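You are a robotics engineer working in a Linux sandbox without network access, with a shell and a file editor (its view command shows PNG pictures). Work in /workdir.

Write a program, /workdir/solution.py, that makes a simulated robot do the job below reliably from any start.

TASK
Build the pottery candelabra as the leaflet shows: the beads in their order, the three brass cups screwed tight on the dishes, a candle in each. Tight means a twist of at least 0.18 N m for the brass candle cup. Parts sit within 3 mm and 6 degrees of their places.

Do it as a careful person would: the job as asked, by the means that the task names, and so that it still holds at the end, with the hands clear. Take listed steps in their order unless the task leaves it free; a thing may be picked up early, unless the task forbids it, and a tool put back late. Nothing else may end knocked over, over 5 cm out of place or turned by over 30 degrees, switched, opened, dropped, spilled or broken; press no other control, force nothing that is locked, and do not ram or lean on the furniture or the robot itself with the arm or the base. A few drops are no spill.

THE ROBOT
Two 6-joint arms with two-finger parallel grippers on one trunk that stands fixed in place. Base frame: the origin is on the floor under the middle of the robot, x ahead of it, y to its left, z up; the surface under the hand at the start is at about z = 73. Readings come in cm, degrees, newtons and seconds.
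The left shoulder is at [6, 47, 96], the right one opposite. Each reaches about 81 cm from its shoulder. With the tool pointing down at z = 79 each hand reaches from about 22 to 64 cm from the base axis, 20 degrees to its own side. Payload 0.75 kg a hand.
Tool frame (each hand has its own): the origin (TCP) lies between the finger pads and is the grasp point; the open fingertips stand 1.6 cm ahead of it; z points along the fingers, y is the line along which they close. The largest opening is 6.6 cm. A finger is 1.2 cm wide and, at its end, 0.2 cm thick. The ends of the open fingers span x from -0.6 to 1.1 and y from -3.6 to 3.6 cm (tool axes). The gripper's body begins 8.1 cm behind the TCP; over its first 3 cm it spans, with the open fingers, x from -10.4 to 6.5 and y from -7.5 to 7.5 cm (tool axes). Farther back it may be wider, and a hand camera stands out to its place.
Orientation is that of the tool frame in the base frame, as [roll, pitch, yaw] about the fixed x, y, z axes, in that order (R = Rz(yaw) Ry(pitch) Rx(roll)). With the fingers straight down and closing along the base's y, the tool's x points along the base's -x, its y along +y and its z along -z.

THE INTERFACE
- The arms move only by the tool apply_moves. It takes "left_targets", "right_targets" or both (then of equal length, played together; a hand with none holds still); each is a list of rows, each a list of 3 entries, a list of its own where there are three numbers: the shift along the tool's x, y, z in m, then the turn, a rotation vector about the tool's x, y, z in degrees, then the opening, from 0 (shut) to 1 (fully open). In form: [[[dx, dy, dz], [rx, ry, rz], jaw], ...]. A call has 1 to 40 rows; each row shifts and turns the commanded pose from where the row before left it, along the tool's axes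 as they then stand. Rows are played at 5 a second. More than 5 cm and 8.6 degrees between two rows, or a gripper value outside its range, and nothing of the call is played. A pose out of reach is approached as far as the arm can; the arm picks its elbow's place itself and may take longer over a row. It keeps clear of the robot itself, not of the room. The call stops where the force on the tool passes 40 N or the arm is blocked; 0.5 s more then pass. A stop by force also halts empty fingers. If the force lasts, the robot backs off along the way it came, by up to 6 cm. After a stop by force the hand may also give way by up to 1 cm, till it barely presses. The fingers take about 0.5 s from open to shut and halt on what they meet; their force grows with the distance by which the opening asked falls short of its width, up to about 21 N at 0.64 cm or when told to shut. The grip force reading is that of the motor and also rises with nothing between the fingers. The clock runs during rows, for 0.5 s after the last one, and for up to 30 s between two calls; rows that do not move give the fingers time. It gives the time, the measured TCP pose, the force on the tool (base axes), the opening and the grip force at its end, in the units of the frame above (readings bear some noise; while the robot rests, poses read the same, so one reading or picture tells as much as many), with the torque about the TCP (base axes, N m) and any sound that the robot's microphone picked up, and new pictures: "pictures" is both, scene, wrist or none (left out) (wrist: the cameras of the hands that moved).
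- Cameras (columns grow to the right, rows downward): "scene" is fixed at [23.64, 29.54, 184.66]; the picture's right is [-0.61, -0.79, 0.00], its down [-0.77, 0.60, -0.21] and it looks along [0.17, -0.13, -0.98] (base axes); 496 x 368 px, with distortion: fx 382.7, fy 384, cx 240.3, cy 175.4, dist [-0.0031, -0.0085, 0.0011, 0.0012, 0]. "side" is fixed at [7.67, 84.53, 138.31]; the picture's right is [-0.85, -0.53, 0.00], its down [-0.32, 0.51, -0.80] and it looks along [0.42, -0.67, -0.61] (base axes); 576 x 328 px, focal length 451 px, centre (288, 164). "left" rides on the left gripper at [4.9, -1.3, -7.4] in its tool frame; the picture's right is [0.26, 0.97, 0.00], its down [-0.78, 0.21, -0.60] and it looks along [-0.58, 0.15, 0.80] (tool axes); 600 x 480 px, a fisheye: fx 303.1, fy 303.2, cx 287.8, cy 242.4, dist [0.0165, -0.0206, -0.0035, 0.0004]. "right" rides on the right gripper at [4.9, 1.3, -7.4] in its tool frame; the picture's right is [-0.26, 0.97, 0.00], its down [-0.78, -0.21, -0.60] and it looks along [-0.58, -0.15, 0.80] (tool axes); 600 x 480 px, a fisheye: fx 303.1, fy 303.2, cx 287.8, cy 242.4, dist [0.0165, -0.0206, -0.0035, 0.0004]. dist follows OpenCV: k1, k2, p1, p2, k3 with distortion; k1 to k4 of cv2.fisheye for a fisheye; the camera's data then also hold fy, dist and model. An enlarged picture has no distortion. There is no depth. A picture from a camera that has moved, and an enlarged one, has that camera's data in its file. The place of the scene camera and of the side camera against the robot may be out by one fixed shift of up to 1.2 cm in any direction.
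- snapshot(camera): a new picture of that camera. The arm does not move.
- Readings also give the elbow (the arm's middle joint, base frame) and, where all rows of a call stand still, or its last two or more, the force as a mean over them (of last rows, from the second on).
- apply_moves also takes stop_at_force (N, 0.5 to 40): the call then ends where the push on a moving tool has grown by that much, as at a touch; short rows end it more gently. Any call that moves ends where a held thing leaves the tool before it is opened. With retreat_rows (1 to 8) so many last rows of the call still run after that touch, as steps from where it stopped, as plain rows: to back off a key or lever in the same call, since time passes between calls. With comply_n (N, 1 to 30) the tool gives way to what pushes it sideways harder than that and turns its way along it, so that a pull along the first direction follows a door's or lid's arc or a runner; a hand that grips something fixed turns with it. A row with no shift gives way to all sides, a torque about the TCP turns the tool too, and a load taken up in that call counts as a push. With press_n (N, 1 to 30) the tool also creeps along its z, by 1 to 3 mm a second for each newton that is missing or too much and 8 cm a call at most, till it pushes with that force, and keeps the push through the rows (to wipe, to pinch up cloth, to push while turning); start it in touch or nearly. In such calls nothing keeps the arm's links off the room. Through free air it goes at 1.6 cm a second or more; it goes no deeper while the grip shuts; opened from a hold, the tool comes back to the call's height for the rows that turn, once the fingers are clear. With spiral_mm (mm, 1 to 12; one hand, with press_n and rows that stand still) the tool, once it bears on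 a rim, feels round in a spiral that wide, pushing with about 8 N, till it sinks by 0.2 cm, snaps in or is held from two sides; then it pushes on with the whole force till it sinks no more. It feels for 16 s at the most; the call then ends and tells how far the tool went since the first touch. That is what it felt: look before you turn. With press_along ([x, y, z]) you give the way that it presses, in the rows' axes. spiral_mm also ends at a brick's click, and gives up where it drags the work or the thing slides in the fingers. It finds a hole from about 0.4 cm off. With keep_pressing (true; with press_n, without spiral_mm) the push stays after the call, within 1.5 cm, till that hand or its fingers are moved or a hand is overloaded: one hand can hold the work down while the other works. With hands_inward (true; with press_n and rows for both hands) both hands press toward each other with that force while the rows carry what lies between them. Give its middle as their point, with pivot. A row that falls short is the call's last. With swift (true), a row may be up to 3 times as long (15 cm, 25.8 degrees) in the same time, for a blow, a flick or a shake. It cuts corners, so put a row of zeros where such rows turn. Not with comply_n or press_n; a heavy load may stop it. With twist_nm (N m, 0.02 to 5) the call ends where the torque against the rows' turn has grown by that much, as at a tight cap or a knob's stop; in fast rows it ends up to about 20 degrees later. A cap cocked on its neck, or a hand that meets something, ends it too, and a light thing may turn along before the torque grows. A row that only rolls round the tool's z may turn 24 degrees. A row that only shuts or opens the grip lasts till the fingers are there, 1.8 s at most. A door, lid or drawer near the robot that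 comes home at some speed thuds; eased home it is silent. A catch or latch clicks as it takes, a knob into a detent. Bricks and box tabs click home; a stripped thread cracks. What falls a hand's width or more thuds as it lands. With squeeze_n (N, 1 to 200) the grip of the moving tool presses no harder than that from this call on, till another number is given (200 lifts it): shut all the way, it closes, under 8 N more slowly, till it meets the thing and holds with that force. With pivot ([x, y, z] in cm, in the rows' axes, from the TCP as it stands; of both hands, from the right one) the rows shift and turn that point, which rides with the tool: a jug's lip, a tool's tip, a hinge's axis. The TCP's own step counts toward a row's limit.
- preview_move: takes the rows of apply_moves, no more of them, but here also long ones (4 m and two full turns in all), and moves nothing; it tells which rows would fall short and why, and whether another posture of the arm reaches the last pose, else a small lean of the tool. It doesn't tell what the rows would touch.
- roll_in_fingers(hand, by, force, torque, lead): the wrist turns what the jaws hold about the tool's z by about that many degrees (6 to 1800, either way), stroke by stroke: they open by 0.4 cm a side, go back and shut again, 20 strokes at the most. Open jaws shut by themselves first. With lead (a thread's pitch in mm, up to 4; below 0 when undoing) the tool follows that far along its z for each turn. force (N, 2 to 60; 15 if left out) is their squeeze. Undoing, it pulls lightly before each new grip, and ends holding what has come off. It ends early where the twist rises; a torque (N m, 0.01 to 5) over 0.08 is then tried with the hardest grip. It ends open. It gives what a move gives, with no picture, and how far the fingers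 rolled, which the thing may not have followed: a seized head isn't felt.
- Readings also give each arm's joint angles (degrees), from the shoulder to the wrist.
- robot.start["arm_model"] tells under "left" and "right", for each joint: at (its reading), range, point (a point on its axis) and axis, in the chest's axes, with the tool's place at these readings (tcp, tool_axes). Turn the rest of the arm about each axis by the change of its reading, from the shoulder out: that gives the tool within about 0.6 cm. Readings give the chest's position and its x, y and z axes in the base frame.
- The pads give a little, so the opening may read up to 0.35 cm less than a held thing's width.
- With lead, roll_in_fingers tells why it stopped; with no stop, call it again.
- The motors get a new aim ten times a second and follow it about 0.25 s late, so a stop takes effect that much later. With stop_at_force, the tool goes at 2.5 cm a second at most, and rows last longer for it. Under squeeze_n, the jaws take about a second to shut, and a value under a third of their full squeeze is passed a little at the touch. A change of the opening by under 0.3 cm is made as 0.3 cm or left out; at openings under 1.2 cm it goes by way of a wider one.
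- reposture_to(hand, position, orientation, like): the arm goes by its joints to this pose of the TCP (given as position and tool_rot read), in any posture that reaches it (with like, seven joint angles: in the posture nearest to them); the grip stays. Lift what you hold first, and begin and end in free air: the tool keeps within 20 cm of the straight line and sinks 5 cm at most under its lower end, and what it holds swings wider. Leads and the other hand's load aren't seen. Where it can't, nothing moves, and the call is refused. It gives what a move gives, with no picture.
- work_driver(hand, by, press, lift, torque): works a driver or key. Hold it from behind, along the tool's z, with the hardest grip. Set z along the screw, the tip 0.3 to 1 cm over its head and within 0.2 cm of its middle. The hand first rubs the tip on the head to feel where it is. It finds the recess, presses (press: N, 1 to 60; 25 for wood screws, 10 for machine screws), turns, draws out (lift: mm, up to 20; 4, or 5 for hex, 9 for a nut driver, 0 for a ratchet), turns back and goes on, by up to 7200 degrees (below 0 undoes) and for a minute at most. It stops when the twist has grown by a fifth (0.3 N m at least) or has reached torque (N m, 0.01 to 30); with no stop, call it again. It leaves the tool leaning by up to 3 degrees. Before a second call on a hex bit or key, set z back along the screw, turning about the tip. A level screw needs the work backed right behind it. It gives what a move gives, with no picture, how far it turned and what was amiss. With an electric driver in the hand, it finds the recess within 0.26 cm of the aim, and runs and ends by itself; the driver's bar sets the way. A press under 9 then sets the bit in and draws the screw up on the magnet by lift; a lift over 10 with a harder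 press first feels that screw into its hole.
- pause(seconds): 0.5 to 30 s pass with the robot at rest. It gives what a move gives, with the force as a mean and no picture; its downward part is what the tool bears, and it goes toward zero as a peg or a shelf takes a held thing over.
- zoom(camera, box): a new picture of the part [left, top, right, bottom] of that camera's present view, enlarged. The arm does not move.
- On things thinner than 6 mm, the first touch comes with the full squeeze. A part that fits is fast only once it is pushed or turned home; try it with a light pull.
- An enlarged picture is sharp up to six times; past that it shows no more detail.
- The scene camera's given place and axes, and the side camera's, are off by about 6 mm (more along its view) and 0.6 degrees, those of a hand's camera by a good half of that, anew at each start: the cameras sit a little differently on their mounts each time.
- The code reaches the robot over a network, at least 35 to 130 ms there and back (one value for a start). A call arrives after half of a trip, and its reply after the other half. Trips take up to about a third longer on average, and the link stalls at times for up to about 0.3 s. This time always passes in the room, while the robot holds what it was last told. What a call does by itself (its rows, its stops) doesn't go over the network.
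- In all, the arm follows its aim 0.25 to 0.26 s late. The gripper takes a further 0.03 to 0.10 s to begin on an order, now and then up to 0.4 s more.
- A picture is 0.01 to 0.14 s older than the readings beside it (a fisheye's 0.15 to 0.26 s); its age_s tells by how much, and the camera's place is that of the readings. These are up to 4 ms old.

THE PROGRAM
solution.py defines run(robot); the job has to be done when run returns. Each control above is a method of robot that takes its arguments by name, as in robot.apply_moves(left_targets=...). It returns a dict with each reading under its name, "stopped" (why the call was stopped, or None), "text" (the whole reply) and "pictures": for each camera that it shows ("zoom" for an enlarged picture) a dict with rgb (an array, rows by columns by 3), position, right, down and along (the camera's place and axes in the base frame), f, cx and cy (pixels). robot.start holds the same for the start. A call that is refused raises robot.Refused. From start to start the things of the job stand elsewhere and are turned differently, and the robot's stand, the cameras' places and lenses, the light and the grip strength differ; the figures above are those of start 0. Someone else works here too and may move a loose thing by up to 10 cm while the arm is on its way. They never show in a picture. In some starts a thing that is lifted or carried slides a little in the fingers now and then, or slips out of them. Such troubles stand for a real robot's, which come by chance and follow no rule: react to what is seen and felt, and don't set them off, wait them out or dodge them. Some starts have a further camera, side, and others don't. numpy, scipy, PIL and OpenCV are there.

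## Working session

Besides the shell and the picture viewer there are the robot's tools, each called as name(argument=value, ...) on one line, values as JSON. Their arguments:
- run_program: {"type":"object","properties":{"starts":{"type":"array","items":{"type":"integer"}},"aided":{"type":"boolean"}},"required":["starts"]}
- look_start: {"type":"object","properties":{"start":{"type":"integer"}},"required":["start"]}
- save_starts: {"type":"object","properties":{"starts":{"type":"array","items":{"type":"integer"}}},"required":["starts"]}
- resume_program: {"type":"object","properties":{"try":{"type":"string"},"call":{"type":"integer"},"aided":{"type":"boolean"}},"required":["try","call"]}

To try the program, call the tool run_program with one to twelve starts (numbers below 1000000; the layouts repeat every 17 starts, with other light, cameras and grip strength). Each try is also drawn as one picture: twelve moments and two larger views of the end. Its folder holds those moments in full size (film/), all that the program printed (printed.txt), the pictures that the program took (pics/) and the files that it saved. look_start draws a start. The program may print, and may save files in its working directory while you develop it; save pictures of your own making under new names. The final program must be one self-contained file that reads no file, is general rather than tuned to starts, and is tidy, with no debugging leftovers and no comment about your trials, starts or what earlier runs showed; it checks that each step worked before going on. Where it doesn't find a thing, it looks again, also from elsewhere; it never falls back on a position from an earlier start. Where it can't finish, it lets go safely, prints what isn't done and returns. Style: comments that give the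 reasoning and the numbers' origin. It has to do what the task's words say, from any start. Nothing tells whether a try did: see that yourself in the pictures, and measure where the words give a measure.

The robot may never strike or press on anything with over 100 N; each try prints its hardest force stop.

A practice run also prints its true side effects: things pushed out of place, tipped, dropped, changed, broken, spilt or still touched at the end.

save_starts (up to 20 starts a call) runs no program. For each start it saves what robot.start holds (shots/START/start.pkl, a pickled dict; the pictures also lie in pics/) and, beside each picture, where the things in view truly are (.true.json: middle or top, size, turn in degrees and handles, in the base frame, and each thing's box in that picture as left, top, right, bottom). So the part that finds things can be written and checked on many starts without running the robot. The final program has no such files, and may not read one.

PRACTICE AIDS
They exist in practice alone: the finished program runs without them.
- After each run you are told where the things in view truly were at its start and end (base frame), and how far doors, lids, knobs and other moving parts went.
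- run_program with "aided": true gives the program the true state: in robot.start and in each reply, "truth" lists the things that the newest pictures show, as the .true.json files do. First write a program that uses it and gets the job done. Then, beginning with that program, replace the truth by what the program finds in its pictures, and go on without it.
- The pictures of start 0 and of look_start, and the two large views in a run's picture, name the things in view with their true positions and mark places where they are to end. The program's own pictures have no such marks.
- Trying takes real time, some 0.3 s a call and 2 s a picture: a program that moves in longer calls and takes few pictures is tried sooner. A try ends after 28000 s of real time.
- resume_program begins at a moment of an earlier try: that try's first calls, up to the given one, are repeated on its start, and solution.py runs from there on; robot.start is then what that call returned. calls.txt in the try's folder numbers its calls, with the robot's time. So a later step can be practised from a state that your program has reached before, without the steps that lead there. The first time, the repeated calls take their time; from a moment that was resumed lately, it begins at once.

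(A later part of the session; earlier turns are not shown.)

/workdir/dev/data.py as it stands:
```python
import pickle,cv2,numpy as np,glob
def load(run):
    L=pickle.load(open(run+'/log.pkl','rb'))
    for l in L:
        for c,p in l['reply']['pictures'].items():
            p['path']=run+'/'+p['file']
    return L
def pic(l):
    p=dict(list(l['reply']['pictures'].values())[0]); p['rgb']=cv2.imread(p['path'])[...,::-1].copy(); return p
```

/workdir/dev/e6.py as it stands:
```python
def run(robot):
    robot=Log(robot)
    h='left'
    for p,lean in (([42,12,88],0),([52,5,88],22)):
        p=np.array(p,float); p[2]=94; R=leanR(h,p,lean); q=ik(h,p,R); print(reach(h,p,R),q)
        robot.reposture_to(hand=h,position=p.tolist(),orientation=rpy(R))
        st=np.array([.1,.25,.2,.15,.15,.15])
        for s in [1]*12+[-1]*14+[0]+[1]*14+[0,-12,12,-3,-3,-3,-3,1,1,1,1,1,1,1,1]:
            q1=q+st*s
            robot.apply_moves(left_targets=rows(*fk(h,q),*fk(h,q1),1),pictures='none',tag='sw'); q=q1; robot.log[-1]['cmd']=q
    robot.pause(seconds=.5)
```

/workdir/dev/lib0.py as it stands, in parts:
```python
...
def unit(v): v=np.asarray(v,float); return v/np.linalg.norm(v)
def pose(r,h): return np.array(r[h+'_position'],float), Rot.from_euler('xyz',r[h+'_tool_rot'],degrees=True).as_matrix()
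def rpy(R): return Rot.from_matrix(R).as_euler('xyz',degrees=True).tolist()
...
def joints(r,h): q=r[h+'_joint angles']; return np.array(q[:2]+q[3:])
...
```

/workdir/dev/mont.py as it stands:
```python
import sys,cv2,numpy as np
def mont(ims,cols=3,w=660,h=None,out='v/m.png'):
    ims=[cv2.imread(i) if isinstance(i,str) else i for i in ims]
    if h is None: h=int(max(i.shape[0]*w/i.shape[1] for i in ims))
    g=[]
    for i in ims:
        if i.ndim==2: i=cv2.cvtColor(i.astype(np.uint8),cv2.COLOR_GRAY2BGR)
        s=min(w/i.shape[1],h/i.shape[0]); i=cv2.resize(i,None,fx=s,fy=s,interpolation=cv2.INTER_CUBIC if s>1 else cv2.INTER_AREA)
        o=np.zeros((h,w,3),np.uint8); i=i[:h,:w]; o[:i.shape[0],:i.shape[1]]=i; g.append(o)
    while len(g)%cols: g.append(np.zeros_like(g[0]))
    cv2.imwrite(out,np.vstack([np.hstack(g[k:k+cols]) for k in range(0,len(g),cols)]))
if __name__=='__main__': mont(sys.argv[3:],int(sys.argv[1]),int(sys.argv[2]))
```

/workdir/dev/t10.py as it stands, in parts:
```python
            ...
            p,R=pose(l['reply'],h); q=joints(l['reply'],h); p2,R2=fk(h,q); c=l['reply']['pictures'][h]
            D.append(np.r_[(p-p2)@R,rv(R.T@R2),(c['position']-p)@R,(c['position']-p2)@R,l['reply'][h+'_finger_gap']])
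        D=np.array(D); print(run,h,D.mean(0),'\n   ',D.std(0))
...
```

```bash
cd /workdir; cat > dev/t11.py <<'E'
exec(open('dev/lib0.py').read()); import sys; sys.path.insert(0,'dev')
from data import *
L=[l for l in load('runs/009_start1') if 'cmd' in l]
im=np.full((1200,1800,3),255,np.uint8)
for j in range(6):
    c=np.array([l['cmd'][j] for l in L]); q=np.array([joints(l['reply'],'left')[j] for l in L])
    for k in (0,1):
        n=len(c)//2; cc,qq=c[k*n:k*n+n],q[k*n:k*n+n]; m=cc[0]
        for i in range(n):
            cv2.circle(im,(k*900+20+i*15,int(j*200+130-(cc[i]-m)*35)),3,(0,0,255),-1); cv2.circle(im,(k*900+20+i*15,int(j*200+130-(qq[i]-m-(1.3 if j==1 else 0))*35)),3,(255,0,0),-1)
cv2.imwrite('v/m.png',im)
for l in L[:56]: print(l['cmd']-joints(l['reply'],'left'),l['reply']['left_wrist_force'],l['reply']['left_moment'])
E
python3 dev/t11.py
```

```text
[ 0.09 -0.5  -0.2   0.15  0.1  -0.15] [0.3, 0.2, 0.8] [0.03, -0.05, -0.02]
[ 0.19 -0.55 -0.2   0.2   0.15  0.  ] [-0.1, 0.4, 0.1] [-0.06, -0.03, -0.05]
[ 0.19 -0.4  -0.3  -0.05  0.3   0.15] [0.0, 0.2, 0.8] [0.03, -0.06, -0.02]
[ 0.29 -0.45 -0.1   0.1   0.15  0.3 ] [-0.5, 0.9, 0.9] [-0.04, -0.02, -0.04]
[ 0.19 -0.6   0.1   0.25 -0.    0.25] [-0.2, 1.0, 0.0] [-0.02, -0.05, -0.03]
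[ 0.29 -0.55  0.1   0.3   0.05  0.4 ] [0.4, -0.7, 0.6] [0.03, -0.03, -0.05]
[ 0.29 -0.8   0.1   0.25 -0.3   0.55] [-1.7, 1.3, -0.4] [0.01, -0.05, -0.04]
[ 0.29 -0.65  0.1   0.2  -0.15  0.2 ] [1.4, -1.0, 1.3] [0.02, 0.02, -0.06]
[ 0.19 -0.5  -0.    0.25 -0.    0.25] [0.2, -0.3, 0.2] [-0.03, 0.01, -0.03]
[ 0.19 -0.55 -0.    0.3   0.15  0.3 ] [0.9, -0.7, 1.4] [-0.02, 0.0, -0.04]
[ 0.29 -0.7   0.2   0.15 -0.1   0.45] [0.1, 0.3, 0.8] [-0.04, -0.07, -0.03]
[ 0.29 -0.65  0.2   0.3   0.05  0.  ] [0.0, -0.4, 1.2] [-0.02, -0.01, -0.02]
[ 0.19 -0.9  -0.1   0.05 -0.    0.05] [1.4, -1.1, 2.2] [0.02, 0.04, 0.02]
[ 0.09 -1.15 -0.3  -0.1  -0.15 -0.1 ] [0.3, -1.1, 0.2] [0.07, -0.01, 0.02]
[-0.01 -1.4  -0.5  -0.05 -0.    0.05] [1.3, -0.7, 0.2] [0.03, 0.01, -0.01]
[-0.11 -1.65 -0.5  -0.2  -0.35 -0.1 ] [-1.1, 1.3, -1.7] [-0.02, -0.05, 0.02]
[-0.21 -1.9  -0.7  -0.15 -0.1  -0.25] [1.4, 0.0, -0.7] [0.01, -0.01, 0.02]
[-0.21 -2.05 -0.7  -0.1  -0.15 -0.3 ] [1.2, -0.7, -1.4] [0.05, 0.01, 0.02]
[-0.31 -2.2  -0.7  -0.05 -0.3  -0.45] [-0.4, 0.4, -1.9] [-0.03, -0.03, 0.02]
[-0.21 -2.15 -0.8  -0.1  -0.15  0.  ] [1.2, -0.8, -1.4] [0.02, 0.06, 0.04]
[-0.21 -2.1  -0.9  -0.25 -0.   -0.05] [0.6, -1.2, -0.8] [-0.06, 0.0, 0.06]
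[-0.21 -2.15 -0.9  -0.2  -0.25 -0.1 ] [0.1, -0.7, -1.5] [0.0, 0.05, 0.06]
[-0.31 -2.1  -0.9   0.05 -0.2  -0.25] [0.4, -0.9, -1.3] [0.0, 0.03, 0.03]
[-0.31 -2.25 -0.6  -0.1  -0.25 -0.3 ] [0.9, -0.5, -0.7] [0.0, 0.04, 0.07]
[-0.31 -2.1  -0.8  -0.15 -0.1  -0.45] [0.2, -0.6, -2.2] [-0.04, -0.03, 0.02]
[-0.21 -2.15 -0.8  -0.2  -0.25 -0.4 ] [0.7, -0.8, -1.9] [0.01, 0.0, 0.03]
[-0.11 -2.15 -0.8  -0.2  -0.25 -0.4 ] [1.1, -0.3, -2.1] [0.0, -0.02, 0.02]
[-0.01 -1.9  -0.6  -0.05  0.2  -0.25] [1.1, -2.0, -1.7] [-0.02, -0.02, 0.02]
[ 0.09 -1.55 -0.5   0.2   0.05 -0.1 ] [1.5, -1.6, -0.2] [-0.06, -0.01, -0.04]
[ 0.19 -1.3  -0.3   0.35  0.2   0.05] [1.8, -0.6, -0.3] [0.07, -0.01, 0.01]
[ 0.29 -1.05 -0.1   0.2   0.15  0.2 ] [1.5, -0.7, 0.4] [-0.02, -0.07, -0.02]
[ 0.19 -0.9  -0.    0.25 -0.1   0.35] [1.1, -0.2, 0.1] [0.0, -0.04, -0.05]
[ 0.19 -0.65 -0.    0.4   0.05  0.4 ] [0.8, -0.2, 2.0] [0.05, 0.01, -0.04]
[ 0.29 -0.4  -0.3   0.05  0.2   0.25] [1.2, -1.4, 2.3] [0.02, 0.03, -0.06]
[ 0.19 -0.55 -0.1   0.1  -0.05  0.3 ] [-0.5, 0.3, 0.6] [-0.03, -0.03, -0.08]
[ 0.29 -0.4  -0.2   0.25  0.2   0.45] [1.0, -0.6, 0.8] [0.04, 0.02, -0.09]
[ 0.19 -0.35 -0.2   0.    0.05  0.4 ] [0.4, 0.0, 0.6] [-0.02, -0.03, 0.0]
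[ 0.29 -0.6  -0.    0.15 -0.2   0.05] [1.8, -0.2, 1.2] [0.06, 0.01, -0.06]
[ 0.29 -0.35 -0.6   0.1   0.35  0.2 ] [-0.9, 1.6, 1.1] [0.01, -0.01, -0.06]
[ 0.39 -0.2  -0.6   0.15  0.4   0.35] [1.0, -0.5, 2.0] [0.04, -0.02, -0.06]
[ 0.19 -0.35 -0.5   0.3   0.45  0.3 ] [0.6, -0.3, 1.2] [0.01, 0.01, -0.07]
[ 0.19 -0.35 -0.5   0.2   0.45  0.3 ] [0.2, -0.4, 0.4] [0.01, -0.04, -0.04]
[-0.31 -2.05 -1.   -0.   -0.15 -0.2 ] [0.0, -1.1, -2.3] [0.03, -0.01, 0.06]
[ 0.19 -0.25 -0.2   0.3   0.25  0.6 ] [1.0, -0.3, 1.5] [-0.01, -0.03, -0.05]
[-0.11 -1.   -1.   -0.15  0.1   0.15] [-1.5, 0.0, -0.7] [-0.01, 0.03, 0.03]
[-0.31 -1.75 -1.1  -0.2  -0.15 -0.3 ] [-1.3, -0.2, -1.1] [-0.01, 0.04, 0.09]
[-0.31 -1.9  -1.2  -0.05 -0.   -0.25] [0.0, 0.0, -1.5] [0.02, 0.06, 0.05]
[-0.31 -1.85 -1.3  -0.1  -0.05 -0.4 ] [-0.4, 0.0, -1.5] [0.03, 0.03, 0.05]
[-0.21 -1.6  -0.8   0.05 -0.2  -0.25] [-1.2, 0.6, -1.0] [-0.03, -0.01, 0.0]
[-0.11 -1.35 -0.6   0.2   0.15 -0.1 ] [2.5, -0.7, -0.7] [-0.01, -0.01, -0.04]
[-0.01 -1.1  -0.4   0.25  0.3   0.05] [1.8, -2.1, 0.3] [0.03, 0.01, -0.04]
[ 0.09 -0.85 -0.4   0.2   0.15  0.2 ] [-0.5, 1.1, -0.3] [-0.02, -0.02, -0.02]
[ 0.19 -0.6  -0.2   0.35  0.1   0.35] [-0.3, 0.2, 1.1] [-0.04, -0.01, -0.06]
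[ 0.19 -0.35 -0.3   0.4   0.35  0.3 ] [0.2, 0.2, 0.8] [0.01, 0.0, -0.03]
[ 0.29 -0.5  -0.2   0.25 -0.1   0.25] [1.1, -0.5, 1.1] [0.03, 0.01, -0.03]
[ 0.29 -0.35 -0.3   0.3   0.25  0.4 ] [0.3, -0.3, 1.5] [0.05, 0.03, -0.05]
```

View /workdir/v/m.png

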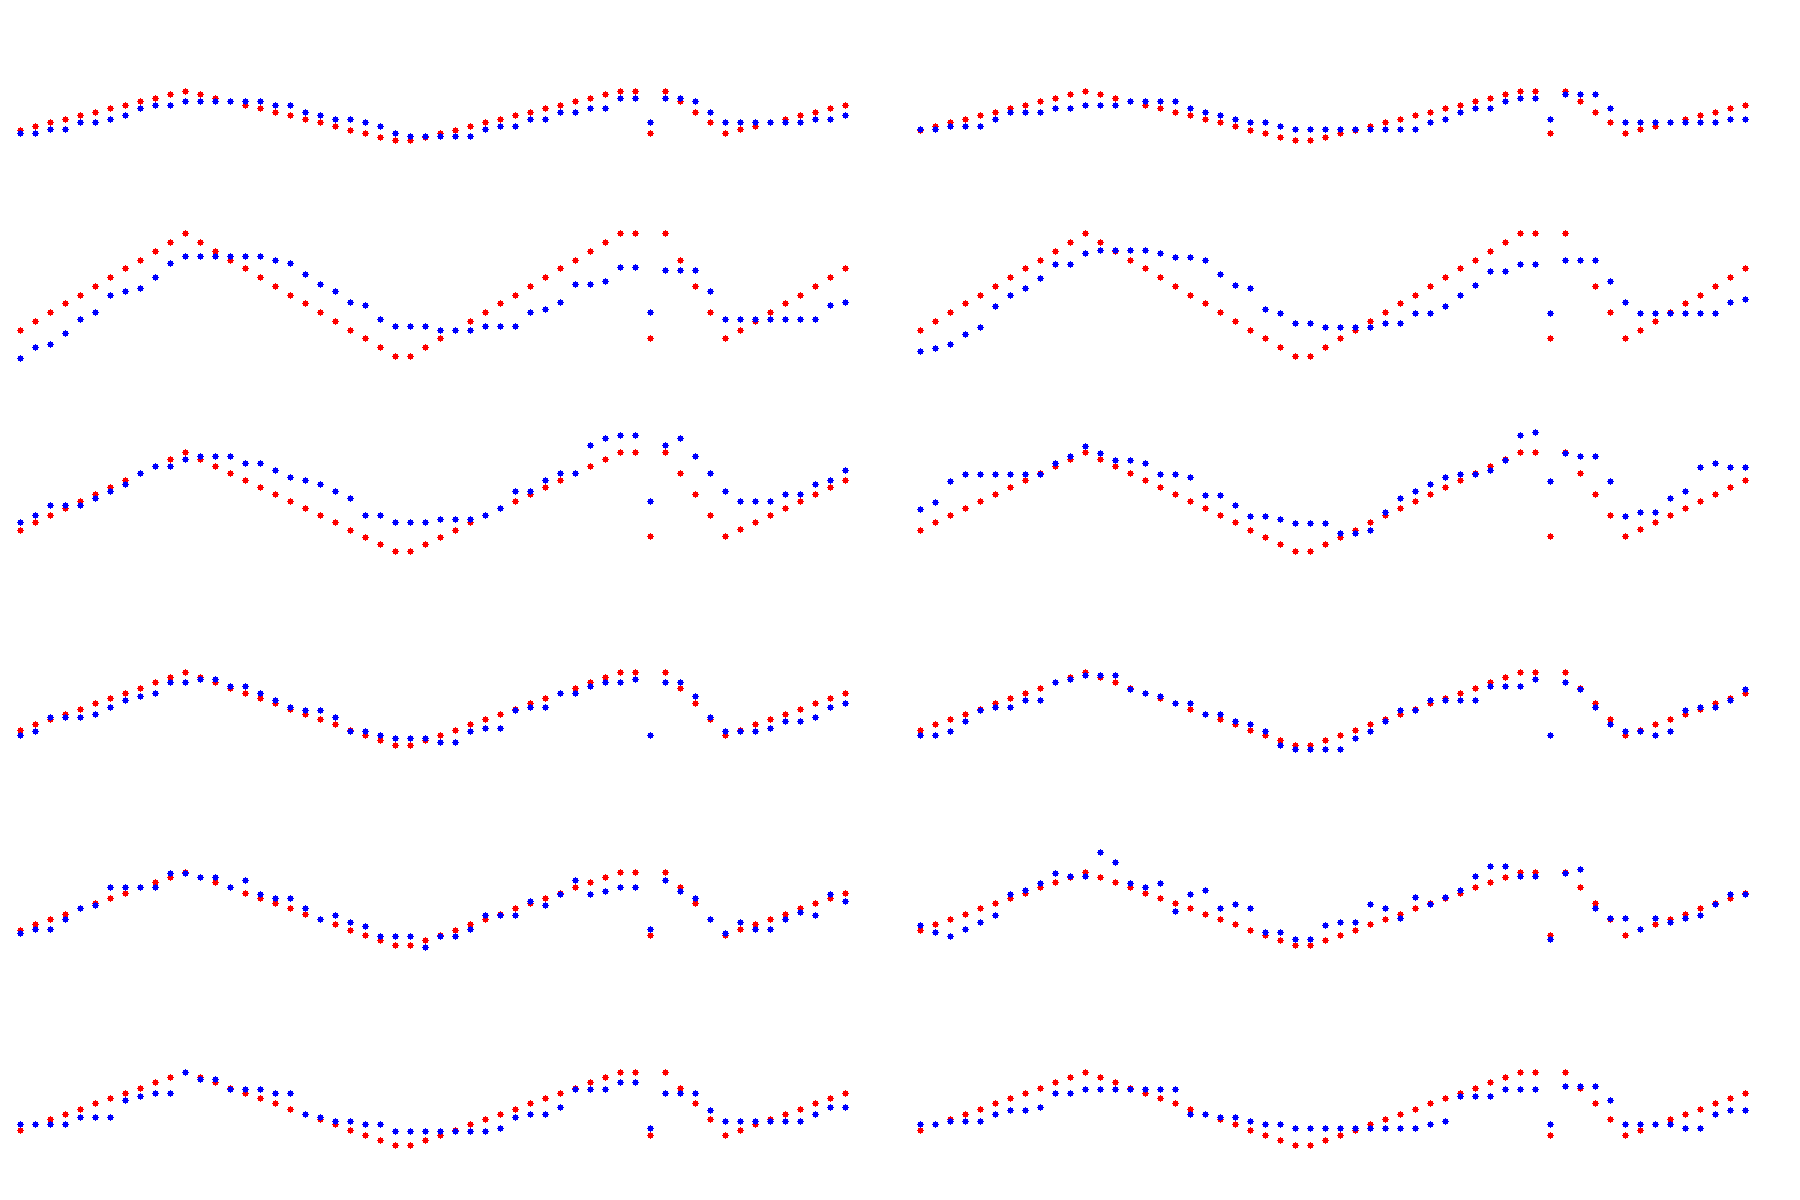

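```bash
mkdir -p /workdir/src; cd /workdir; cat > src/p1_geometry.py <<'E'
"""Build the pottery candelabra: thread the beads and dishes, screw on the cups, set the candles.

Lengths are in cm and angles in degrees.  A pose is a pair (position, rotation matrix).
"""
import cv2
import numpy as np

UP = np.array([0.0, 0.0, 1.0])


class Trouble(Exception):
    """A step did not work; the message says which."""


# ------------------------------------------------------------------------------------ geometry

def unit(v):
    v = np.asarray(v, float)
    return v / np.maximum(np.linalg.norm(v, axis=-1, keepdims=True), 1e-12)


def norm(v):
    return np.linalg.norm(v, axis=-1)


def angle(a, b):
    return np.degrees(np.arccos(np.clip((unit(a) * unit(b)).sum(-1), -1, 1)))


def turn(vector):
    """Rotation matrix of a rotation vector."""
    return cv2.Rodrigues(np.radians(np.array(vector, float)))[0]


def turn_vector(R):
    """Rotation vector of a rotation matrix, exact for small angles too."""
    skew = np.array([R[2, 1] - R[1, 2], R[0, 2] - R[2, 0], R[1, 0] - R[0, 1]]) / 2
    return unit(skew) * np.degrees(np.arctan2(norm(skew), (np.trace(R) - 1) / 2))


def about(axis, degrees):
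    """Rotation matrices about the x (0), y (1) or z (2) axis, for one angle or many."""
    a = np.radians(degrees)
    i, j = (axis + 1) % 3, (axis + 2) % 3
    R = np.zeros(np.shape(a) + (3, 3))
    R[..., axis, axis] = 1
    R[..., i, i] = R[..., j, j] = np.cos(a)
    R[..., j, i], R[..., i, j] = np.sin(a), -np.sin(a)
    return R


def frame(z):
    """Some rotation matrix whose third column lies along z."""
    z = unit(z)
    y = unit(np.cross(z, np.eye(3)[np.abs(z).argmin()]))
    return np.c_[np.cross(y, z), y, z]


def swing(a, b):
    """The shortest rotation that takes direction a to direction b."""
    return turn(unit(np.cross(a, b)) * angle(a, b))


def across(v, axis):
    """The part of v at right angles to the unit vector axis."""
    return v - (v @ axis) * axis


# -------------------------------------------------------------------------------------- shapes

CIRCLE = about(2, np.arange(64) * 360 / 64)[:, :, 0]


def silhouette(cloud, eye, axis=None):
    """The points of a convex cloud that form its outline as seen from eye."""
    X = (cloud - eye) @ frame(cloud.mean(0) - eye if axis is None else axis)
    flat = (1000 * X[:, :2] / np.maximum(X[:, 2:], 0.05)).astype(np.float32)
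    return cloud[cv2.convexHull(flat, returnPoints=False)[:, 0]]


def resample(loop, step):
    """Evenly spaced points on a closed loop, and the loop's direction at each."""
    closed = np.vstack([loop, loop[:1]])
    way = np.r_[0, np.cumsum(norm(np.diff(closed, axis=0)))]
    s = np.arange(step / 2, way[-1], step)

    def at(t):
        return np.stack([np.interp(t % way[-1], way, closed[:, k]) for k in range(3)], -1)
    return at(s), unit(at(s + 0.3 * step) - at(s - 0.3 * step))


class Convex:
    """A convex body, given by its corners, of which only the silhouette is used."""

    def __init__(self, cloud, axis=None):
        self.cloud, self.axis = np.array(cloud, float), axis

    def loops(self, eye):
        return [silhouette(self.cloud, eye, self.axis)]

    def hides(self, points, eye):
        return np.zeros(len(points), bool)


class Turned:
    """A body of revolution about z: its outer profile upward and its inner one downward, as
    (radius, z), and the sharp rings that show as edges in a picture."""

    def __init__(self, outer, inner, rings):
        outer = np.array(outer, float)
        self.radius, self.half = outer[:, 0].max(), np.abs(outer[:, 1]).max()
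        self.outer = outer
        self.cloud = np.vstack([CIRCLE * r + UP * z for r, z in outer])
        self.rings = [CIRCLE * r + UP * z for r, z in rings]
        # The cross-section as a picture of 0.01 cm cells, to look up what is solid.
        self.section = np.zeros((int(self.half * 200) + 3, int(self.radius * 100) + 3), np.uint8)
        polygon = (np.vstack([outer, inner]) + [0, self.half + 0.01]) * 100
        cv2.fillPoly(self.section, [np.round(polygon).astype(np.int32)], 1)

    def loops(self, eye):
        return [silhouette(self.cloud, eye)] + self.rings

    def hides(self, points, eye):
        """Which points have this body between them and the eye."""
        d = unit(eye - points)
        a = np.maximum((d[:, :2] ** 2).sum(1), 1e-9)
        nearest = -(points[:, :2] * d[:, :2]).sum(1) / a
        chord = nearest ** 2 - ((points[:, :2] ** 2).sum(1) - self.radius ** 2) / a
        root = np.sqrt(np.maximum(chord, 0))
        ends = (np.array([[-self.half], [self.half]]) - points[:, 2]) / (d[:, 2] + 1e-9)
        first = np.maximum(np.maximum(nearest - root, ends.min(0)), 0.06)
        last = np.minimum(np.minimum(nearest + root, ends.max(0)), norm(eye - points))
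        k = np.flatnonzero((chord > 0) & (last > first))
        t = first[k, None] + (last - first)[k, None] * np.linspace(0.02, 0.98, 20)
        X = points[k, None] + d[k, None] * t[..., None]
        row = ((X[..., 2] + self.half) * 100 + 1.5).astype(int)
        column = (norm(X[..., :2]) * 100 + 0.5).astype(int)
        hidden = np.zeros(len(points), bool)
        hidden[k] = self.section[np.clip(row, 0, self.section.shape[0] - 1),
                                 np.minimum(column, self.section.shape[1] - 1)].any(1)
        return hidden


# The sizes below were measured on enlarged pictures of the parts.  z is from a part's middle.
BORE, CHAMFER, ROD_RADIUS = 0.47, 0.125, 0.39


def bead(radii, heights, rings=()):
    """A bead from the upper half of its profile; the lower half mirrors it."""
    upper = list(zip(radii, heights))
    top = heights[-1]
    mouth = [(BORE + CHAMFER, top), (BORE, top - CHAMFER)]
    rings = mouth + list(rings)

    def mirrored(profile):
        return [(r, -z) for r, z in profile[::-1]]
    return Turned(mirrored(upper) + upper, mouth + mirrored(mouth), rings + mirrored(rings))


QUARTER = np.linspace(0, 1, 7)
SHAPES = {
    'diamond': bead([2.1, 1.2], [0.4, 1.2], [(2.1, 0.4), (1.2, 1.2)]),
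    'ball': bead(np.sqrt(1.9 ** 2 - (1.9 ** 2 - 1.1 ** 2) * QUARTER ** 2), 1.6 * QUARTER),
    'barrel': bead(1.65 - 0.47 * QUARTER ** 2, 2.5 * QUARTER, [(1.18, 2.5)]),
    'disc': bead(2.17 + 0.33 * np.cos(QUARTER * np.pi / 2),
                 0.37 + 0.33 * np.sin(QUARTER * np.pi / 2)),
    'dish': Turned([(2.0, -0.65), (2.9, 0.0), (2.9, 0.61), (2.86, 0.65)],
                   [(2.62, 0.65), (2.11, -0.11), (BORE, -0.11), (BORE, -0.65)],
                   [(2.62, 0.65), (2.11, -0.11), (BORE, -0.11), (2.0, -0.65), (BORE, -0.65)]),
    'cup': Turned([(1.08, -1.48), (1.36, -1.2), (1.36, 1.48)],
                  [(1.16, 1.48), (1.04, 1.1), (1.04, -0.4), (0.4, -0.4), (0.4, -1.48)],
                  [(1.36, 1.48), (1.16, 1.48), (1.04, 1.1), (1.08, -1.48), (0.4, -1.48)]),
    'candle': Turned([(0.95, -3.4), (1.0, -3.3), (1.0, 2.65), (0.3, 3.0)],
                     [(0, 3.0), (0, -3.4)], [(1.0, 2.65)]),
}

# The base's own frame: the origin is at the middle rod's foot and x points to the round end.
PLATE_THICKNESS, PLATE_HALF_WIDTH = 1.83, 4.38
ROD_X = (-10.0, 0.0, 10.0)
ROD_LENGTH = (8.35, 10.95, 8.35)


def plate():
    """The base's plate: one end is a half circle, the other has rounded corners."""
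    w, corner = PLATE_HALF_WIDTH, 2.15
    arcs = ((14.29 - w, 0, w, -90, 90, 13), (corner - 14.18, w - corner, corner, 90, 180, 7),
            (corner - 14.18, corner - w, corner, 180, 270, 7))
    edge = ((0.3, 0), (0.09, -0.09), (0, -0.3), (0, 0.25 - PLATE_THICKNESS),
            (0.25, -PLATE_THICKNESS))
    return Convex(np.vstack([about(2, np.linspace(a0, a1, n))[:, :, 0] * (r - inset) + [x, y, z]
                             for inset, z in edge for x, y, r, a0, a1, n in arcs]), -UP)


def rod(length):
    h, tip = length / 2, ROD_RADIUS - 0.09
    return Turned([(ROD_RADIUS, -h), (ROD_RADIUS, h - 0.09), (tip, h)], [(0, h), (0, -h)],
                  [(tip, h)])


def alone(shape):
    """A model is a list of (shape, offset) that move as one."""
    return [(shape, np.zeros(3))]


BARE_BASE = alone(plate()) + [(rod(h), np.array([x, 0, h / 2])) for x, h in zip(ROD_X, ROD_LENGTH)]

# Sections of a finger in the tool's frame: z, least and greatest x, and least and greatest y
# counted from half the opening.  They were measured in the hand cameras' pictures.
FINGER = ((1.66, -0.2, 0.79, 0.0, 0.19), (-2.96, -1.8, 1.73, 0.43, 2.19),
          (-4.3, -2.7, 2.9, 0.5, 2.8), (-7.0, -3.0, 3.0, 0.7, 3.0))
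FULL_OPENING = 6.6


def fingers(opening, sections=FINGER):
    return [(Convex([(x, side * (opening / 2 + y), z) for z, x0, x1, y0, y1 in sections
                     for x in (x0, x1) for y in (y0, y1)]), np.zeros(3)) for side in (1, -1)]


E
cat > src/p2_outline.py <<'E'
# ---------------------------------------------------------------- fitting outlines to pictures

class View:
    """A picture together with the place of its camera (axes: right, down, along as rows)."""

    def __init__(self, picture, eye, axes):
        self.rgb, self.eye, self.axes = picture['rgb'], eye, axes
        self.focal = np.array([picture['f'], picture.get('fy', picture['f'])])
        self.centre = np.array([picture['cx'], picture['cy']]) - 0.5   # to pixel indices
        self.fisheye = picture['dist'] if picture.get('model') == 'fisheye' else None
        self.smooth = cv2.GaussianBlur(self.rgb.astype(np.float32), (0, 0), 0.7)
        self.mask = np.zeros(self.rgb.shape[:2], np.uint8)             # 1 where nothing counts
        if self.fisheye is not None:
            self.mask += 1
            cv2.circle(self.mask, tuple(int(c) for c in self.centre), 310, 0, -1)  # lit circle
        self.gradients = None

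    def project(self, points):
        X = (points - self.eye) @ self.axes.T
        if self.fisheye is None:
            return self.centre + self.focal * X[..., :2] / np.maximum(X[..., 2:], 1e-3)
        r = np.maximum(norm(X[..., :2]), 1e-9)[..., None]
        theta = np.arctan2(r, X[..., 2:])
        bend = np.polyval(np.r_[self.fisheye[::-1], 1], np.minimum(theta, 1.3) ** 2)
        return self.centre + self.focal * X[..., :2] / r * theta * bend

    def shows(self, pixels):
        height, width = self.mask.shape
        u, v = pixels[..., 0].astype(int), pixels[..., 1].astype(int)
        inside = (u > 2) & (v > 2) & (u < width - 3) & (v < height - 3)
        return inside & (self.mask[np.clip(v, 0, height - 1), np.clip(u, 0, width - 1)] == 0)

    def region(self, model, p, R, grow=0):
        """The pixels that a model covers, as a picture of 0 and 1."""
        covered = np.zeros_like(self.mask)
        for shape, offset in model:
            loop = silhouette((shape.cloud + offset) @ R.T + p, self.eye)
            pixels = np.clip(self.project(resample(loop, 0.2)[0]), -3000, 3000)
            cv2.fillPoly(covered, [np.round(pixels).astype(np.int32)], 1)
        disc = cv2.getStructuringElement(cv2.MORPH_ELLIPSE, (2 * abs(grow) + 1,) * 2)
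        return (cv2.dilate if grow > 0 else cv2.erode)(covered, disc)

    def cover(self, model, p, R, grow=4):
        """Leave out what lies behind this model."""
        self.mask |= self.region(model, p, R, grow)


def contour(model, eye, step):
    """Visible points on a model's edges, their directions, and the index of each one's shape."""
    points, tangents, owners = [], [], []
    for i, (shape, offset) in enumerate(model):
        for j, loop in enumerate(shape.loops(eye - offset)):
            P, T = resample(loop, step)
            seen = ~shape.hides(P, eye - offset) if j else np.ones(len(P), bool)
            points.append(P[seen] + offset)
            tangents.append(T[seen])
            owners.append(np.full(seen.sum(), i))
    P, T, owner = np.vstack(points), np.vstack(tangents), np.concatenate(owners)
    seen = np.ones(len(P), bool)
    if len(model) > 1:
        for i, (shape, offset) in enumerate(model):
            seen &= ~(shape.hides(P - offset, eye - offset) & (owner != i))
    return P[seen], T[seen], owner[seen]


def nearest_edges(view, pixels, normals, reach):
    """Along each normal, the signed way to the best edge nearby and its strength (0 to 1)."""
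    half = int(np.ceil(2.5 * reach)) + 2
    way = np.arange(-half, half + 1.0)
    beside = (normals[:, ::-1] * [1, -1])[:, None, None] * np.array([-1.5, 0, 1.5])[:, None]
    grid = pixels[:, None, None] + normals[:, None, None] * way[:, None, None] + beside
    grid = grid.astype(np.float32).reshape(len(pixels), -1, 2)
    colour = cv2.remap(view.smooth, grid[..., 0], grid[..., 1], cv2.INTER_LINEAR,
                       borderMode=cv2.BORDER_REPLICATE).reshape(len(pixels), -1, 3, 3).mean(2)
    # Contrast relative to the local colour, so that light and shade count alike.
    slope = norm((colour[:, 2:] - colour[:, :-2]) / (colour.mean(1, keepdims=True) + 25))
    before, here, after = slope[:, :-2], slope[:, 1:-1], slope[:, 2:]
    peak = (here >= before) & (here > after)
    shift = way[2:-2] + peak * 0.5 * (before - after) / np.minimum(before - 2 * here + after, -1e-9)
    strength = peak * here ** 2 / (here ** 2 + 0.07 ** 2)     # grain gives well under 0.07
    best = (strength * (1 + here) * np.exp(-0.5 * (shift / reach) ** 2)).argmax(1)
    rows = np.arange(len(pixels))
    return shift[rows, best], strength[rows, best]


def belief(shift, tilt, R=np.eye(3)):
    """Inverse covariance of a pose from its spreads along and about the axes of R."""
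    spreads = np.r_[np.ones(3) * shift, np.ones(3) * tilt]
    axes = np.kron(np.eye(2), R)
    return axes @ np.diag(1 / spreads ** 2) @ axes.T


class Fit:
    """The pose at which a model's edges lie on those of a picture.

    It starts at `start`, looks for edges within ever fewer pixels (`reaches`), and is held
    to the pose `expected` by the inverse covariance `weight`.  score is the share of the
    model's visible edge that was found, and info the inverse covariance that the picture gave.
    """

    def __init__(self, view, model, start, weight, reaches=(8, 5, 3, 2, 1.5), expected=None,
                 step=0.2):
        (p, R), (p0, R0) = start, expected or start
        self.p, self.R, self.score, self.length = p, R, 0.0, 0.0
        for reach in reaches:
            P, T, owner = contour(model, (view.eye - p) @ R, step)
            X = P @ R.T + p
            pixels = view.project(X)
            seen = view.shows(pixels)
            if seen.sum() < 8:
                return
            X, T, pixels, owner = X[seen], T[seen] @ R.T, pixels[seen], owner[seen]
            motion = (view.project(X[:, None] + 0.01 * np.eye(3)) - pixels[:, None]) / 0.01
            normals = unit((T[:, None] @ motion)[:, 0])[:, ::-1] * [1, -1]
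            misses, strength = nearest_edges(view, pixels, normals, reach)
            pull = (motion @ normals[..., None])[..., 0]
            J = np.c_[pull, np.radians(np.cross(X - p, pull))]
            back, change = np.r_[p0 - p, turn_vector(R0 @ R.T)], np.zeros(6)
            for scale in reach * np.array([1, 0.6, 0.4]):     # stray edges count less and less
                trust = strength / (1 + ((misses - J @ change) / scale) ** 2) ** 2 * 2 / reach ** 2
                self.info = (J.T * trust) @ J
                change = np.linalg.solve(self.info + weight, (J.T * trust) @ misses + weight @ back)
            p, R = p + change[:3], turn(change[3:]) @ R
        self.found = strength * np.exp(-0.5 * (misses - J @ change) ** 2)
        self.p, self.R, self.owner = p, R, owner
        self.score, self.length = self.found.mean(), len(owner) * step
        self.pixels = pixels  #DEV


def search(view, model, p, R, radius, count=2, step=0.25):
    """The best few places for a model within `radius` pixels of p, at the same distance."""
    pad = 2 * 200
    if view.gradients is None:
        # For each of eight directions, how much of an edge there is at each pixel.
        image = cv2.GaussianBlur(view.smooth, (0, 0), 1.2)
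        level = 4 * (cv2.GaussianBlur(view.smooth, (0, 0), 5) + 25)
        gx, gy = (cv2.Sobel(image, cv2.CV_32F, i, 1 - i) / level for i in (1, 0))
        slopes = [norm(gx * np.float32(np.cos(a)) + gy * np.float32(np.sin(a)))
                  for a in np.arange(8) * np.pi / 8]
        view.gradients = []
        for k in range(8):
            edge = np.maximum(slopes[k] - slopes[k - 4], 0)
            edge = cv2.dilate(edge / (edge + 0.08), np.ones((3, 3)))
            edge = np.where(view.mask, np.float32(0.15), cv2.GaussianBlur(edge, (0, 0), 1.5))
            view.gradients.append(np.pad(edge, pad, constant_values=0.15))
    radius = 2 * min(int(radius) // 2, 100)
    P, T, _ = contour(model, (view.eye - p) @ R, step)
    X = P @ R.T + p
    pixels = view.project(X)
    run = view.project(X + T @ R.T * 0.01) - pixels
    bins = np.round(np.arctan2(run[:, 1], run[:, 0]) * 8 / np.pi + 4).astype(int) % 8
    near = ((pixels > -190) & (pixels < np.array(view.mask.shape[::-1]) + 190)).all(1)
    votes = np.zeros((radius + 1, radius + 1))
    for (u, v), k in zip(np.round(pixels[near]).astype(int) + pad, bins[near]):
        votes += view.gradients[k][v - radius:v + radius + 1:2, u - radius:u + radius + 1:2]
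    places = []
    for _ in range(count):
        v, u = np.unravel_index(votes.argmax(), votes.shape)
        votes[max(0, v - 5):v + 6, max(0, u - 5):u + 6] = 0
        goal, place = view.project(p) + 2 * np.array([u, v]) - radius, p
        for _ in range(4):
            sideways = frame(place - view.eye)[:, :2].T
            motion = (view.project(place + 0.01 * sideways) - view.project(place)) / 0.01
            place = place + np.linalg.solve(motion.T, goal - view.project(place)) @ sideways
            place = view.eye + unit(place - view.eye) * norm(p - view.eye)
        places.append(place)
    return places


def best(fits):
    return max(fits, key=lambda fit: fit.score)


E
cat > src/p3_arm.py <<'E'
# ------------------------------------------------------------------------------------- the arms

# The links, as robot.start["arm_model"] gives them: the elbow sits 6 cm off the upper arm's line.
UPPER_ARM, FOREARM, HAND = np.array([6.0, 0.0, 30.0]), 30.0, 19.975
LONGEST = 59.3                       # shoulder to wrist; 60.6 with the elbow quite straight
LOWEST = np.array([-170, -100, 14, -150, 14, -168])    # joint ranges, kept off their ends and
HIGHEST = np.array([170, 68, 165, 150, 122, 168])      # off the straight wrist
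ROW_SHIFT, ROW_TURN, MOST_ROWS = 4.8, 8.3, 40          # just under what apply_moves accepts
# A joint lags its aim by SAG times the weight's leverage on it, and by FRICTION against its way.
SAG = np.array([0, 0.45, 0.42, 0, 1.6, 0])
FRICTION = np.array([0.24, 0.25, 0.4, 0.16, 0.17, 0.33])
LOADED_FRICTION = np.array([0, 0.2, 0, 0, 0, 0])
DOWN = np.diag([-1.0, 1.0, -1.0])    # fingers down, the hand's camera toward the robot


def leaning(bearing, lean):
    """Tool axes with the fingers tipped by `lean` from straight down toward `bearing`."""
    return about(2, bearing) @ about(1, -np.asarray(lean)) @ DOWN


class Arm:
    """One arm.  Its poses and joint angles are the true ones: the readings plus `zero`."""

    def __init__(self, robot, side):
        self.robot, self.side = robot, side
        self.sign = -1 if side == 'left' else 1
        self.shoulder = (np.array(robot.start['chest position'])
                         + robot.start['arm_model'][side]['point'][1])
        self.zero = np.zeros(6)
        self.aim = None              # the joint angles last commanded, None if not known
        self.way = np.zeros(6)       # the way that each joint last went, from -1 to 1
        self.lag = np.zeros((2, 6))  # learnt lag of each joint, going down and going up
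        self.jaw = 1.0
        self.note(robot.start)
        p, R = self.forward(self.read)
        picture = robot.start['pictures'][side]
        self.eye = (picture['position'] - p) @ R                     # the camera on the tool
        self.axes = np.array([picture[k] for k in ('right', 'down', 'along')]) @ R

    # ---- kinematics, for one pose or many

    def links(self, q):
        """The joints' axes, a point on each, and the tool's pose."""
        q = np.asarray(q, float)
        R = np.broadcast_to(np.eye(3), q.shape[:-1] + (3, 3))
        p = np.broadcast_to(self.shoulder, q.shape[:-1] + (3,))
        axes, points = [], []
        for j, (axis, link) in enumerate(((2, 0 * UP), (1, UPPER_ARM), (1, FOREARM * UP),
                                          (2, 0 * UP), (1, 0 * UP), (2, HAND * UP))):
            sign = self.sign if axis == 2 else 1
            axes.append(sign * R[..., axis])
            points.append(p)
            R = R @ about(axis, sign * q[..., j])
            p = p + R @ link
        return np.stack(axes, -2), np.stack(points, -2), p, R

    def forward(self, q):
        return self.links(q)[2:]

    def inverse(self, p, R):
        """Joint angles with the elbow up; a pose out of reach gives a straight elbow."""
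        wrist = p - HAND * R[..., 2] - self.shoulder
        upper, offset = norm(UPPER_ARM), np.arctan2(UPPER_ARM[0], UPPER_ARM[2])
        bend = np.arccos(np.clip((norm(wrist) ** 2 - upper ** 2 - FOREARM ** 2)
                                 / (2 * upper * FOREARM), -1, 1))
        tip = (np.arctan2(norm(wrist[..., :2]), wrist[..., 2])
               - np.arctan2(FOREARM * np.sin(bend), upper + FOREARM * np.cos(bend)))
        bearing = np.arctan2(wrist[..., 1], wrist[..., 0])
        M = np.swapaxes(about(2, np.degrees(bearing)) @ about(1, np.degrees(tip + bend)), -1, -2) @ R
        return np.degrees(np.stack([
            self.sign * bearing, tip - offset, bend + offset,
            self.sign * np.arctan2(M[..., 1, 2], M[..., 0, 2]),
            np.arccos(np.clip(M[..., 2, 2], -1, 1)),
            self.sign * np.arctan2(M[..., 2, 1], -M[..., 2, 0])], -1))

    def spare(self, p, R):
        """How far within reach a pose is, in cm or in units of 5 degrees; below 0 if out."""
        q = self.inverse(p, R)
        return np.minimum(LONGEST - norm(p - HAND * R[..., 2] - self.shoulder),
                          np.minimum(q - LOWEST, HIGHEST - q).min(-1) / 5)

    def jacobian(self, q, point):
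        """Shift of a point riding on the tool, and the tool's turn, per degree of each joint."""
        axes, points, _, _ = self.links(q)
        return np.c_[np.radians(np.cross(axes, point - points)), axes].T

    def bearing(self, point):
        return np.degrees(np.arctan2(*(point - self.shoulder)[1::-1]))

    # ---- readings

    def note(self, reply):
        roll, pitch, yaw = reply[self.side + '_tool_rot']
        self.read = self.inverse(np.array(reply[self.side + '_position']),
                                 about(2, yaw) @ about(1, pitch) @ about(0, roll))
        self.opening = reply[self.side + '_finger_gap']
        self.reply = reply
        return reply

    @property
    def q(self):
        return self.read + self.zero

    @property
    def pose(self):
        return self.forward(self.q)

    def view(self, picture=None):
        """The hand camera's picture (a new one if none is given), with the fingers masked."""
        picture = picture or self.robot.snapshot(camera=self.side)['pictures'][self.side]
        p, R = self.pose
        view = View(picture, p + R @ self.eye, self.axes @ R.T)
        view.cover(fingers(self.opening, FINGER[:3]), p, R)
        view.cover(fingers(self.opening, FINGER[2:]), p, R, grow=10)
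        return view

    def find_camera(self, pictures):
        """Correct the camera's place on the tool by where the open fingers show in it."""
        model, fits = fingers(FULL_OPENING, FINGER[:2]), []
        for picture in pictures:
            view = View(picture, self.eye, self.axes)
            view.cover(fingers(FULL_OPENING, ((-1.9, -2, 2, 0, 2.2),) + FINGER[2:]),
                       np.zeros(3), np.eye(3))
            starts = [p for depth in (-0.07, 0, 0.07)
                      for p in search(view, model, -depth * self.eye, np.eye(3), 50)]
            # The cameras sit some 0.35 cm and 0.35 degrees off their given places.
            fits.append(best(Fit(view, model, (p, np.eye(3)), belief(0.35, 0.3),
                                 (10, 6, 4, 3, 2, 1.5, 1.5), (np.zeros(3), np.eye(3)), 0.1)
                             for p in starts))
        fit = best(fits)
        debug('camera', self.side, fit.p, turn_vector(fit.R), [round(f.score, 2) for f in fits])  #DEV
        if fit.score < 0.75:
            raise Trouble(f'the {self.side} fingers do not show in their camera')
        self.eye, self.axes = (self.eye - fit.p) @ fit.R, self.axes @ fit.R

    # ---- motion

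    def lag_at(self, q, way):
        """By how much the aim has to lead the joints when they go this way."""
        axes, points, _, R = self.links(q)
        # The weights of upper arm, forearm and hand, on a lever of 30 cm.
        centres = ((0.8, points[1:3].mean(0), 1), (0.7, points[2:4].mean(0), 2),
                   (1.0, points[4] + 8 * R[:, 2], 5))
        load = sum(weight * (np.cross(centre - points, UP) * axes).sum(1) * (np.arange(6) <= last)
                   for weight, centre, last in centres) / 30
        learnt = (self.lag[0] * (1 - way) + self.lag[1] * (1 + way)) / 2
        return SAG * load + (FRICTION + LOADED_FRICTION * np.abs(load)) * way + learnt

    def jump(self, q):
        """Go to q by the robot's own planning.  This also makes the aim known again."""
        aim = q - self.zero + self.lag_at(q, 0)
        p, R = self.forward(aim)
        orientation = np.degrees([np.arctan2(R[2, 1], R[2, 2]), -np.arcsin(R[2, 0]),
                                  np.arctan2(R[1, 0], R[0, 0])])
        self.note(self.robot.reposture_to(hand=self.side, position=p.tolist(),
                                          orientation=orientation.tolist(),
                                          like=np.insert(aim, 2, 0).tolist()))
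        self.aim, self.way = aim, np.zeros(6)

    def follow(self, path, jaw=None, picture=False, rest=0, learn=0.25, **options):
        """Go through these joint angles, about one row each, and return the reply.

        The aim leads each joint by its lag.  What is left over at the end is learnt by the
        share `learn`, which has to be 0 for moves that may end in touch with something.
        """
        self.jaw = self.jaw if jaw is None else float(np.clip(jaw, 0, 1))
        known = self.aim is not None
        aim = self.aim if known else self.read + self.lag_at(self.q, 0)
        rows, last = [], self.q
        for q in path:
            self.way = np.clip(self.way + (q - last) / 0.04, -1, 1)
            last, goal = q, q - self.zero + self.lag_at(q, self.way)
            rows += self.rows(aim, goal)
            aim = goal
        # A fisheye's picture is up to 0.26 s old, so the hand rests for a row before it.
        rows += [[[0, 0, 0], [0, 0, 0], self.jaw]] * max(rest, picture, not rows)
        while rows:
            now, rows = rows[:MOST_ROWS], rows[MOST_ROWS:]
            reply = self.note(self.robot.apply_moves(
                pictures='wrist' if picture and not rows else 'none',
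                **{self.side + '_targets': now}, **options))
            if reply['stopped']:
                debug('stopped', reply['stopped'])  #DEV
                self.aim = None
                return reply
        self.aim = aim if known else None
        miss = np.clip(last - self.q, -1, 1)
        self.lag += learn * miss * np.array([1 - self.way, 1 + self.way]) / 2 * bool(len(path))
        return reply

    def rows(self, start, end):
        """Rows for apply_moves that take the aim from one set of joint angles to another."""
        for count in range(1, 200):
            p, R = self.forward(np.linspace(start, end, count + 1))
            shifts = [R[i].T @ (p[i + 1] - p[i]) for i in range(count)]
            turns = [turn_vector(R[i].T @ R[i + 1]) for i in range(count)]
            if norm(shifts).max() < ROW_SHIFT and norm(turns).max() < ROW_TURN:
                break
        return [[(s / 100).tolist(), t.tolist(), self.jaw] for s, t in zip(shifts, turns)]

    def line(self, p, R=None, step=2.0, start=None):
        """Joint angles along a straight way to a pose, `step` cm a row."""
        p0, R0 = start or self.pose
        twist = turn_vector((R0 if R is None else R) @ R0.T)
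        count = int(max(norm(p - p0) / step, norm(twist) / (3 * step))) + 1
        return [self.inverse(p0 + (p - p0) * t, turn(twist * t) @ R0)
                for t in np.arange(1, count + 1) / count]

    def settle(self, p, R, point=np.zeros(3), within=0.07, tries=5):
        """Correct until a point on the tool is within so many cm of its place at this pose."""
        for attempt in range(tries + 1):
            now, axes = self.pose
            miss = norm((now + axes @ point - p - R @ point) * [1, 1, 0.5])
            if miss < within or attempt == tries:
                debug('settle', attempt, '%.2f' % miss)  #DEV
                return miss
            self.follow([self.inverse(p, R)], learn=0.5)


E
cat > dev/hook.py <<'E'
import pickle as _pickle, time as _time, os as _os
np.set_printoptions(precision=2, suppress=True, linewidth=200)
_LOG = []; _N = [0]; _T = [0.0]; _F = []
def debug(*a):
    if not _F: _F.append(open('debug.txt', 'w') if _os.environ.get('DEVOUT') is None else __import__('sys').stdout)
    print('[%d %.0fs]' % (_N[0], _T[0]), *a, file=_F[0], flush=True)
def overlay(view, *fits):
    im = view.rgb[..., ::-1].copy(); im[view.mask > 0] = im[view.mask > 0] * 0.6 + 30
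    for f in fits:
        for q, g in zip(getattr(f, 'pixels', []), getattr(f, 'found', [])):
            cv2.circle(im, (int(q[0] * 16), int(q[1] * 16)), 11, (0, 255, 0) if g > .35 else (255, 0, 255), -1, cv2.LINE_AA, 4)
    return im
def show(tag, view, *fits):
    if _os.environ.get('DEVOUT') is None: cv2.imwrite('ov_%04d_%s.jpg' % (_N[0], tag), overlay(view, *fits), [1, 92])
class Log:
    def __init__(s, robot): s.r = robot; s.start = robot.start; s.Refused = robot.Refused; s.f = open('calls.pkl', 'wb'); _pickle.dump(dict(call='start', args={}, reply=s.strip(robot.start)), s.f)
    def strip(s, r):
        d = {a: b for a, b in r.items() if a != 'pictures'}
        d['pictures'] = {c: {a: b for a, b in p.items() if a != 'rgb'} for c, p in r.get('pictures', {}).items()}
        for c, p in r.get('pictures', {}).items():
            fn = 'im_%04d_%s.png' % (_N[0], c); cv2.imwrite(fn, p['rgb'][..., ::-1]); d['pictures'][c]['file'] = fn
        return d
    def __getattr__(s, name):
        f = getattr(s.r, name)
        def g(**k):
            t = _time.time(); r = f(**k); _N[0] += 1; _T[0] = r.get('time_s', _T[0])
            _pickle.dump(dict(call=name, args=k, reply=s.strip(r), wall=_time.time() - t), s.f); s.f.flush()
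            return r
        return g
E
cat > dev/env.py <<'E'
import os, sys, glob, pickle, json, time
os.environ['DEVOUT']='1'; sys.path.insert(0,'/workdir/dev')
for _f in sorted(glob.glob('/workdir/src/p*.py'))+['/workdir/dev/hook.py']: exec(compile(open(_f).read(),_f,'exec'))
from mont import mont
from data import load, pic
class Fake:
    def __init__(s,start): s.start=start
def calls(run):
    out=[]; f=open(run+'/calls.pkl','rb')
    while True:
        try: l=pickle.load(f)
        except EOFError: return out
        for p in l['reply']['pictures'].values(): p['path']=run+'/'+p['file']
        out.append(l)
def withrgb(p): p=dict(p); p['rgb']=cv2.imread(p['path'])[...,::-1].copy(); return p
E
cat > dev/t12.py <<'E'
exec(open('dev/env.py').read())
for s in (1,14,16,0,5,103,109,110):
    r=pickle.load(open(f'shots/{s}/start.pkl','rb'))
    for h in ('left','right'):
        a=Arm(Fake(r),h); t=time.time(); a.find_camera([r['pictures'][h]]); t=time.time()-t
print(t,a.read,r['right_joint angles'],a.forward(a.read)[0],r['right_position'],a.lag_at(a.q,0),a.spare(*a.pose))
mont([overlay(a.view(r['pictures'][h]))],1,600)
E
python3 dev/t12.py
```

```text
[0 0s] camera left [-0.06 -0.41  0.3 ] [ 0.07 -0.   -0.07] [np.float64(0.95)]
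[0 0s] camera right [ 0.16 -0.21 -0.25] [ 0.13  0.02 -0.09] [np.float64(0.98)]
[0 0s] camera left [-0.45 -0.19  0.13] [-0.22  0.08  0.3 ] [np.float64(0.95)]
[0 0s] camera right [-0.4  -0.71  0.08] [ 0.22 -0.2   0.07] [np.float64(0.95)]
[0 0s] camera left [ 0.38  0.04 -0.52] [-0.05 -0.01  0.04] [np.float64(0.93)]
[0 0s] camera right [-0.1   0.14  0.58] [-0.13  0.01  0.07] [np.float64(0.97)]
[0 0s] camera left [ 0.21  0.   -0.25] [-0.21  0.07  0.28] [np.float64(0.98)]
[0 0s] camera right [-0.3  -0.13  0.37] [ 0.07 -0.01 -0.27] [np.float64(0.98)]
[0 0s] camera left [ 0.4  -0.16 -0.41] [-0.02  0.14  0.16] [np.float64(0.98)]
[0 0s] camera right [ 0.46  0.17 -0.67] [-0.06  0.01 -0.04] [np.float64(0.97)]
[0 0s] camera left [-0.28  0.02  0.13] [-0.   -0.04  0.21] [np.float64(0.97)]
[0 0s] camera right [ 0.18 -0.02 -0.14] [ 0.14  0.08 -0.06] [np.float64(0.99)]
[0 0s] camera left [-0.31 -0.18  0.16] [ 0.12 -0.02 -0.24] [np.float64(0.95)]
[0 0s] camera right [-0.44  0.02  0.51] [ 0.13 -0.04 -0.33] [np.float64(0.98)]
[0 0s] camera left [ 0.39  0.12 -0.22] [ 0.15  0.16 -0.34] [np.float64(0.96)]
[0 0s] camera right [ 0.45  0.02 -0.01] [ 0.01 -0.07 -0.23] [np.float64(0.96)]
0.24607372283935547 [51.45 13.98 73.68 -0.   93.63 51.14] [51.4, 14.1, 0.0, 73.5, 0.1, 93.7, 51.1] [ 32.56 -13.68 104.94] [32.56, -13.68, 104.94] [ 0.   -1.02 -0.56  0.    0.01  0.  ] 5.6749708525070615
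```

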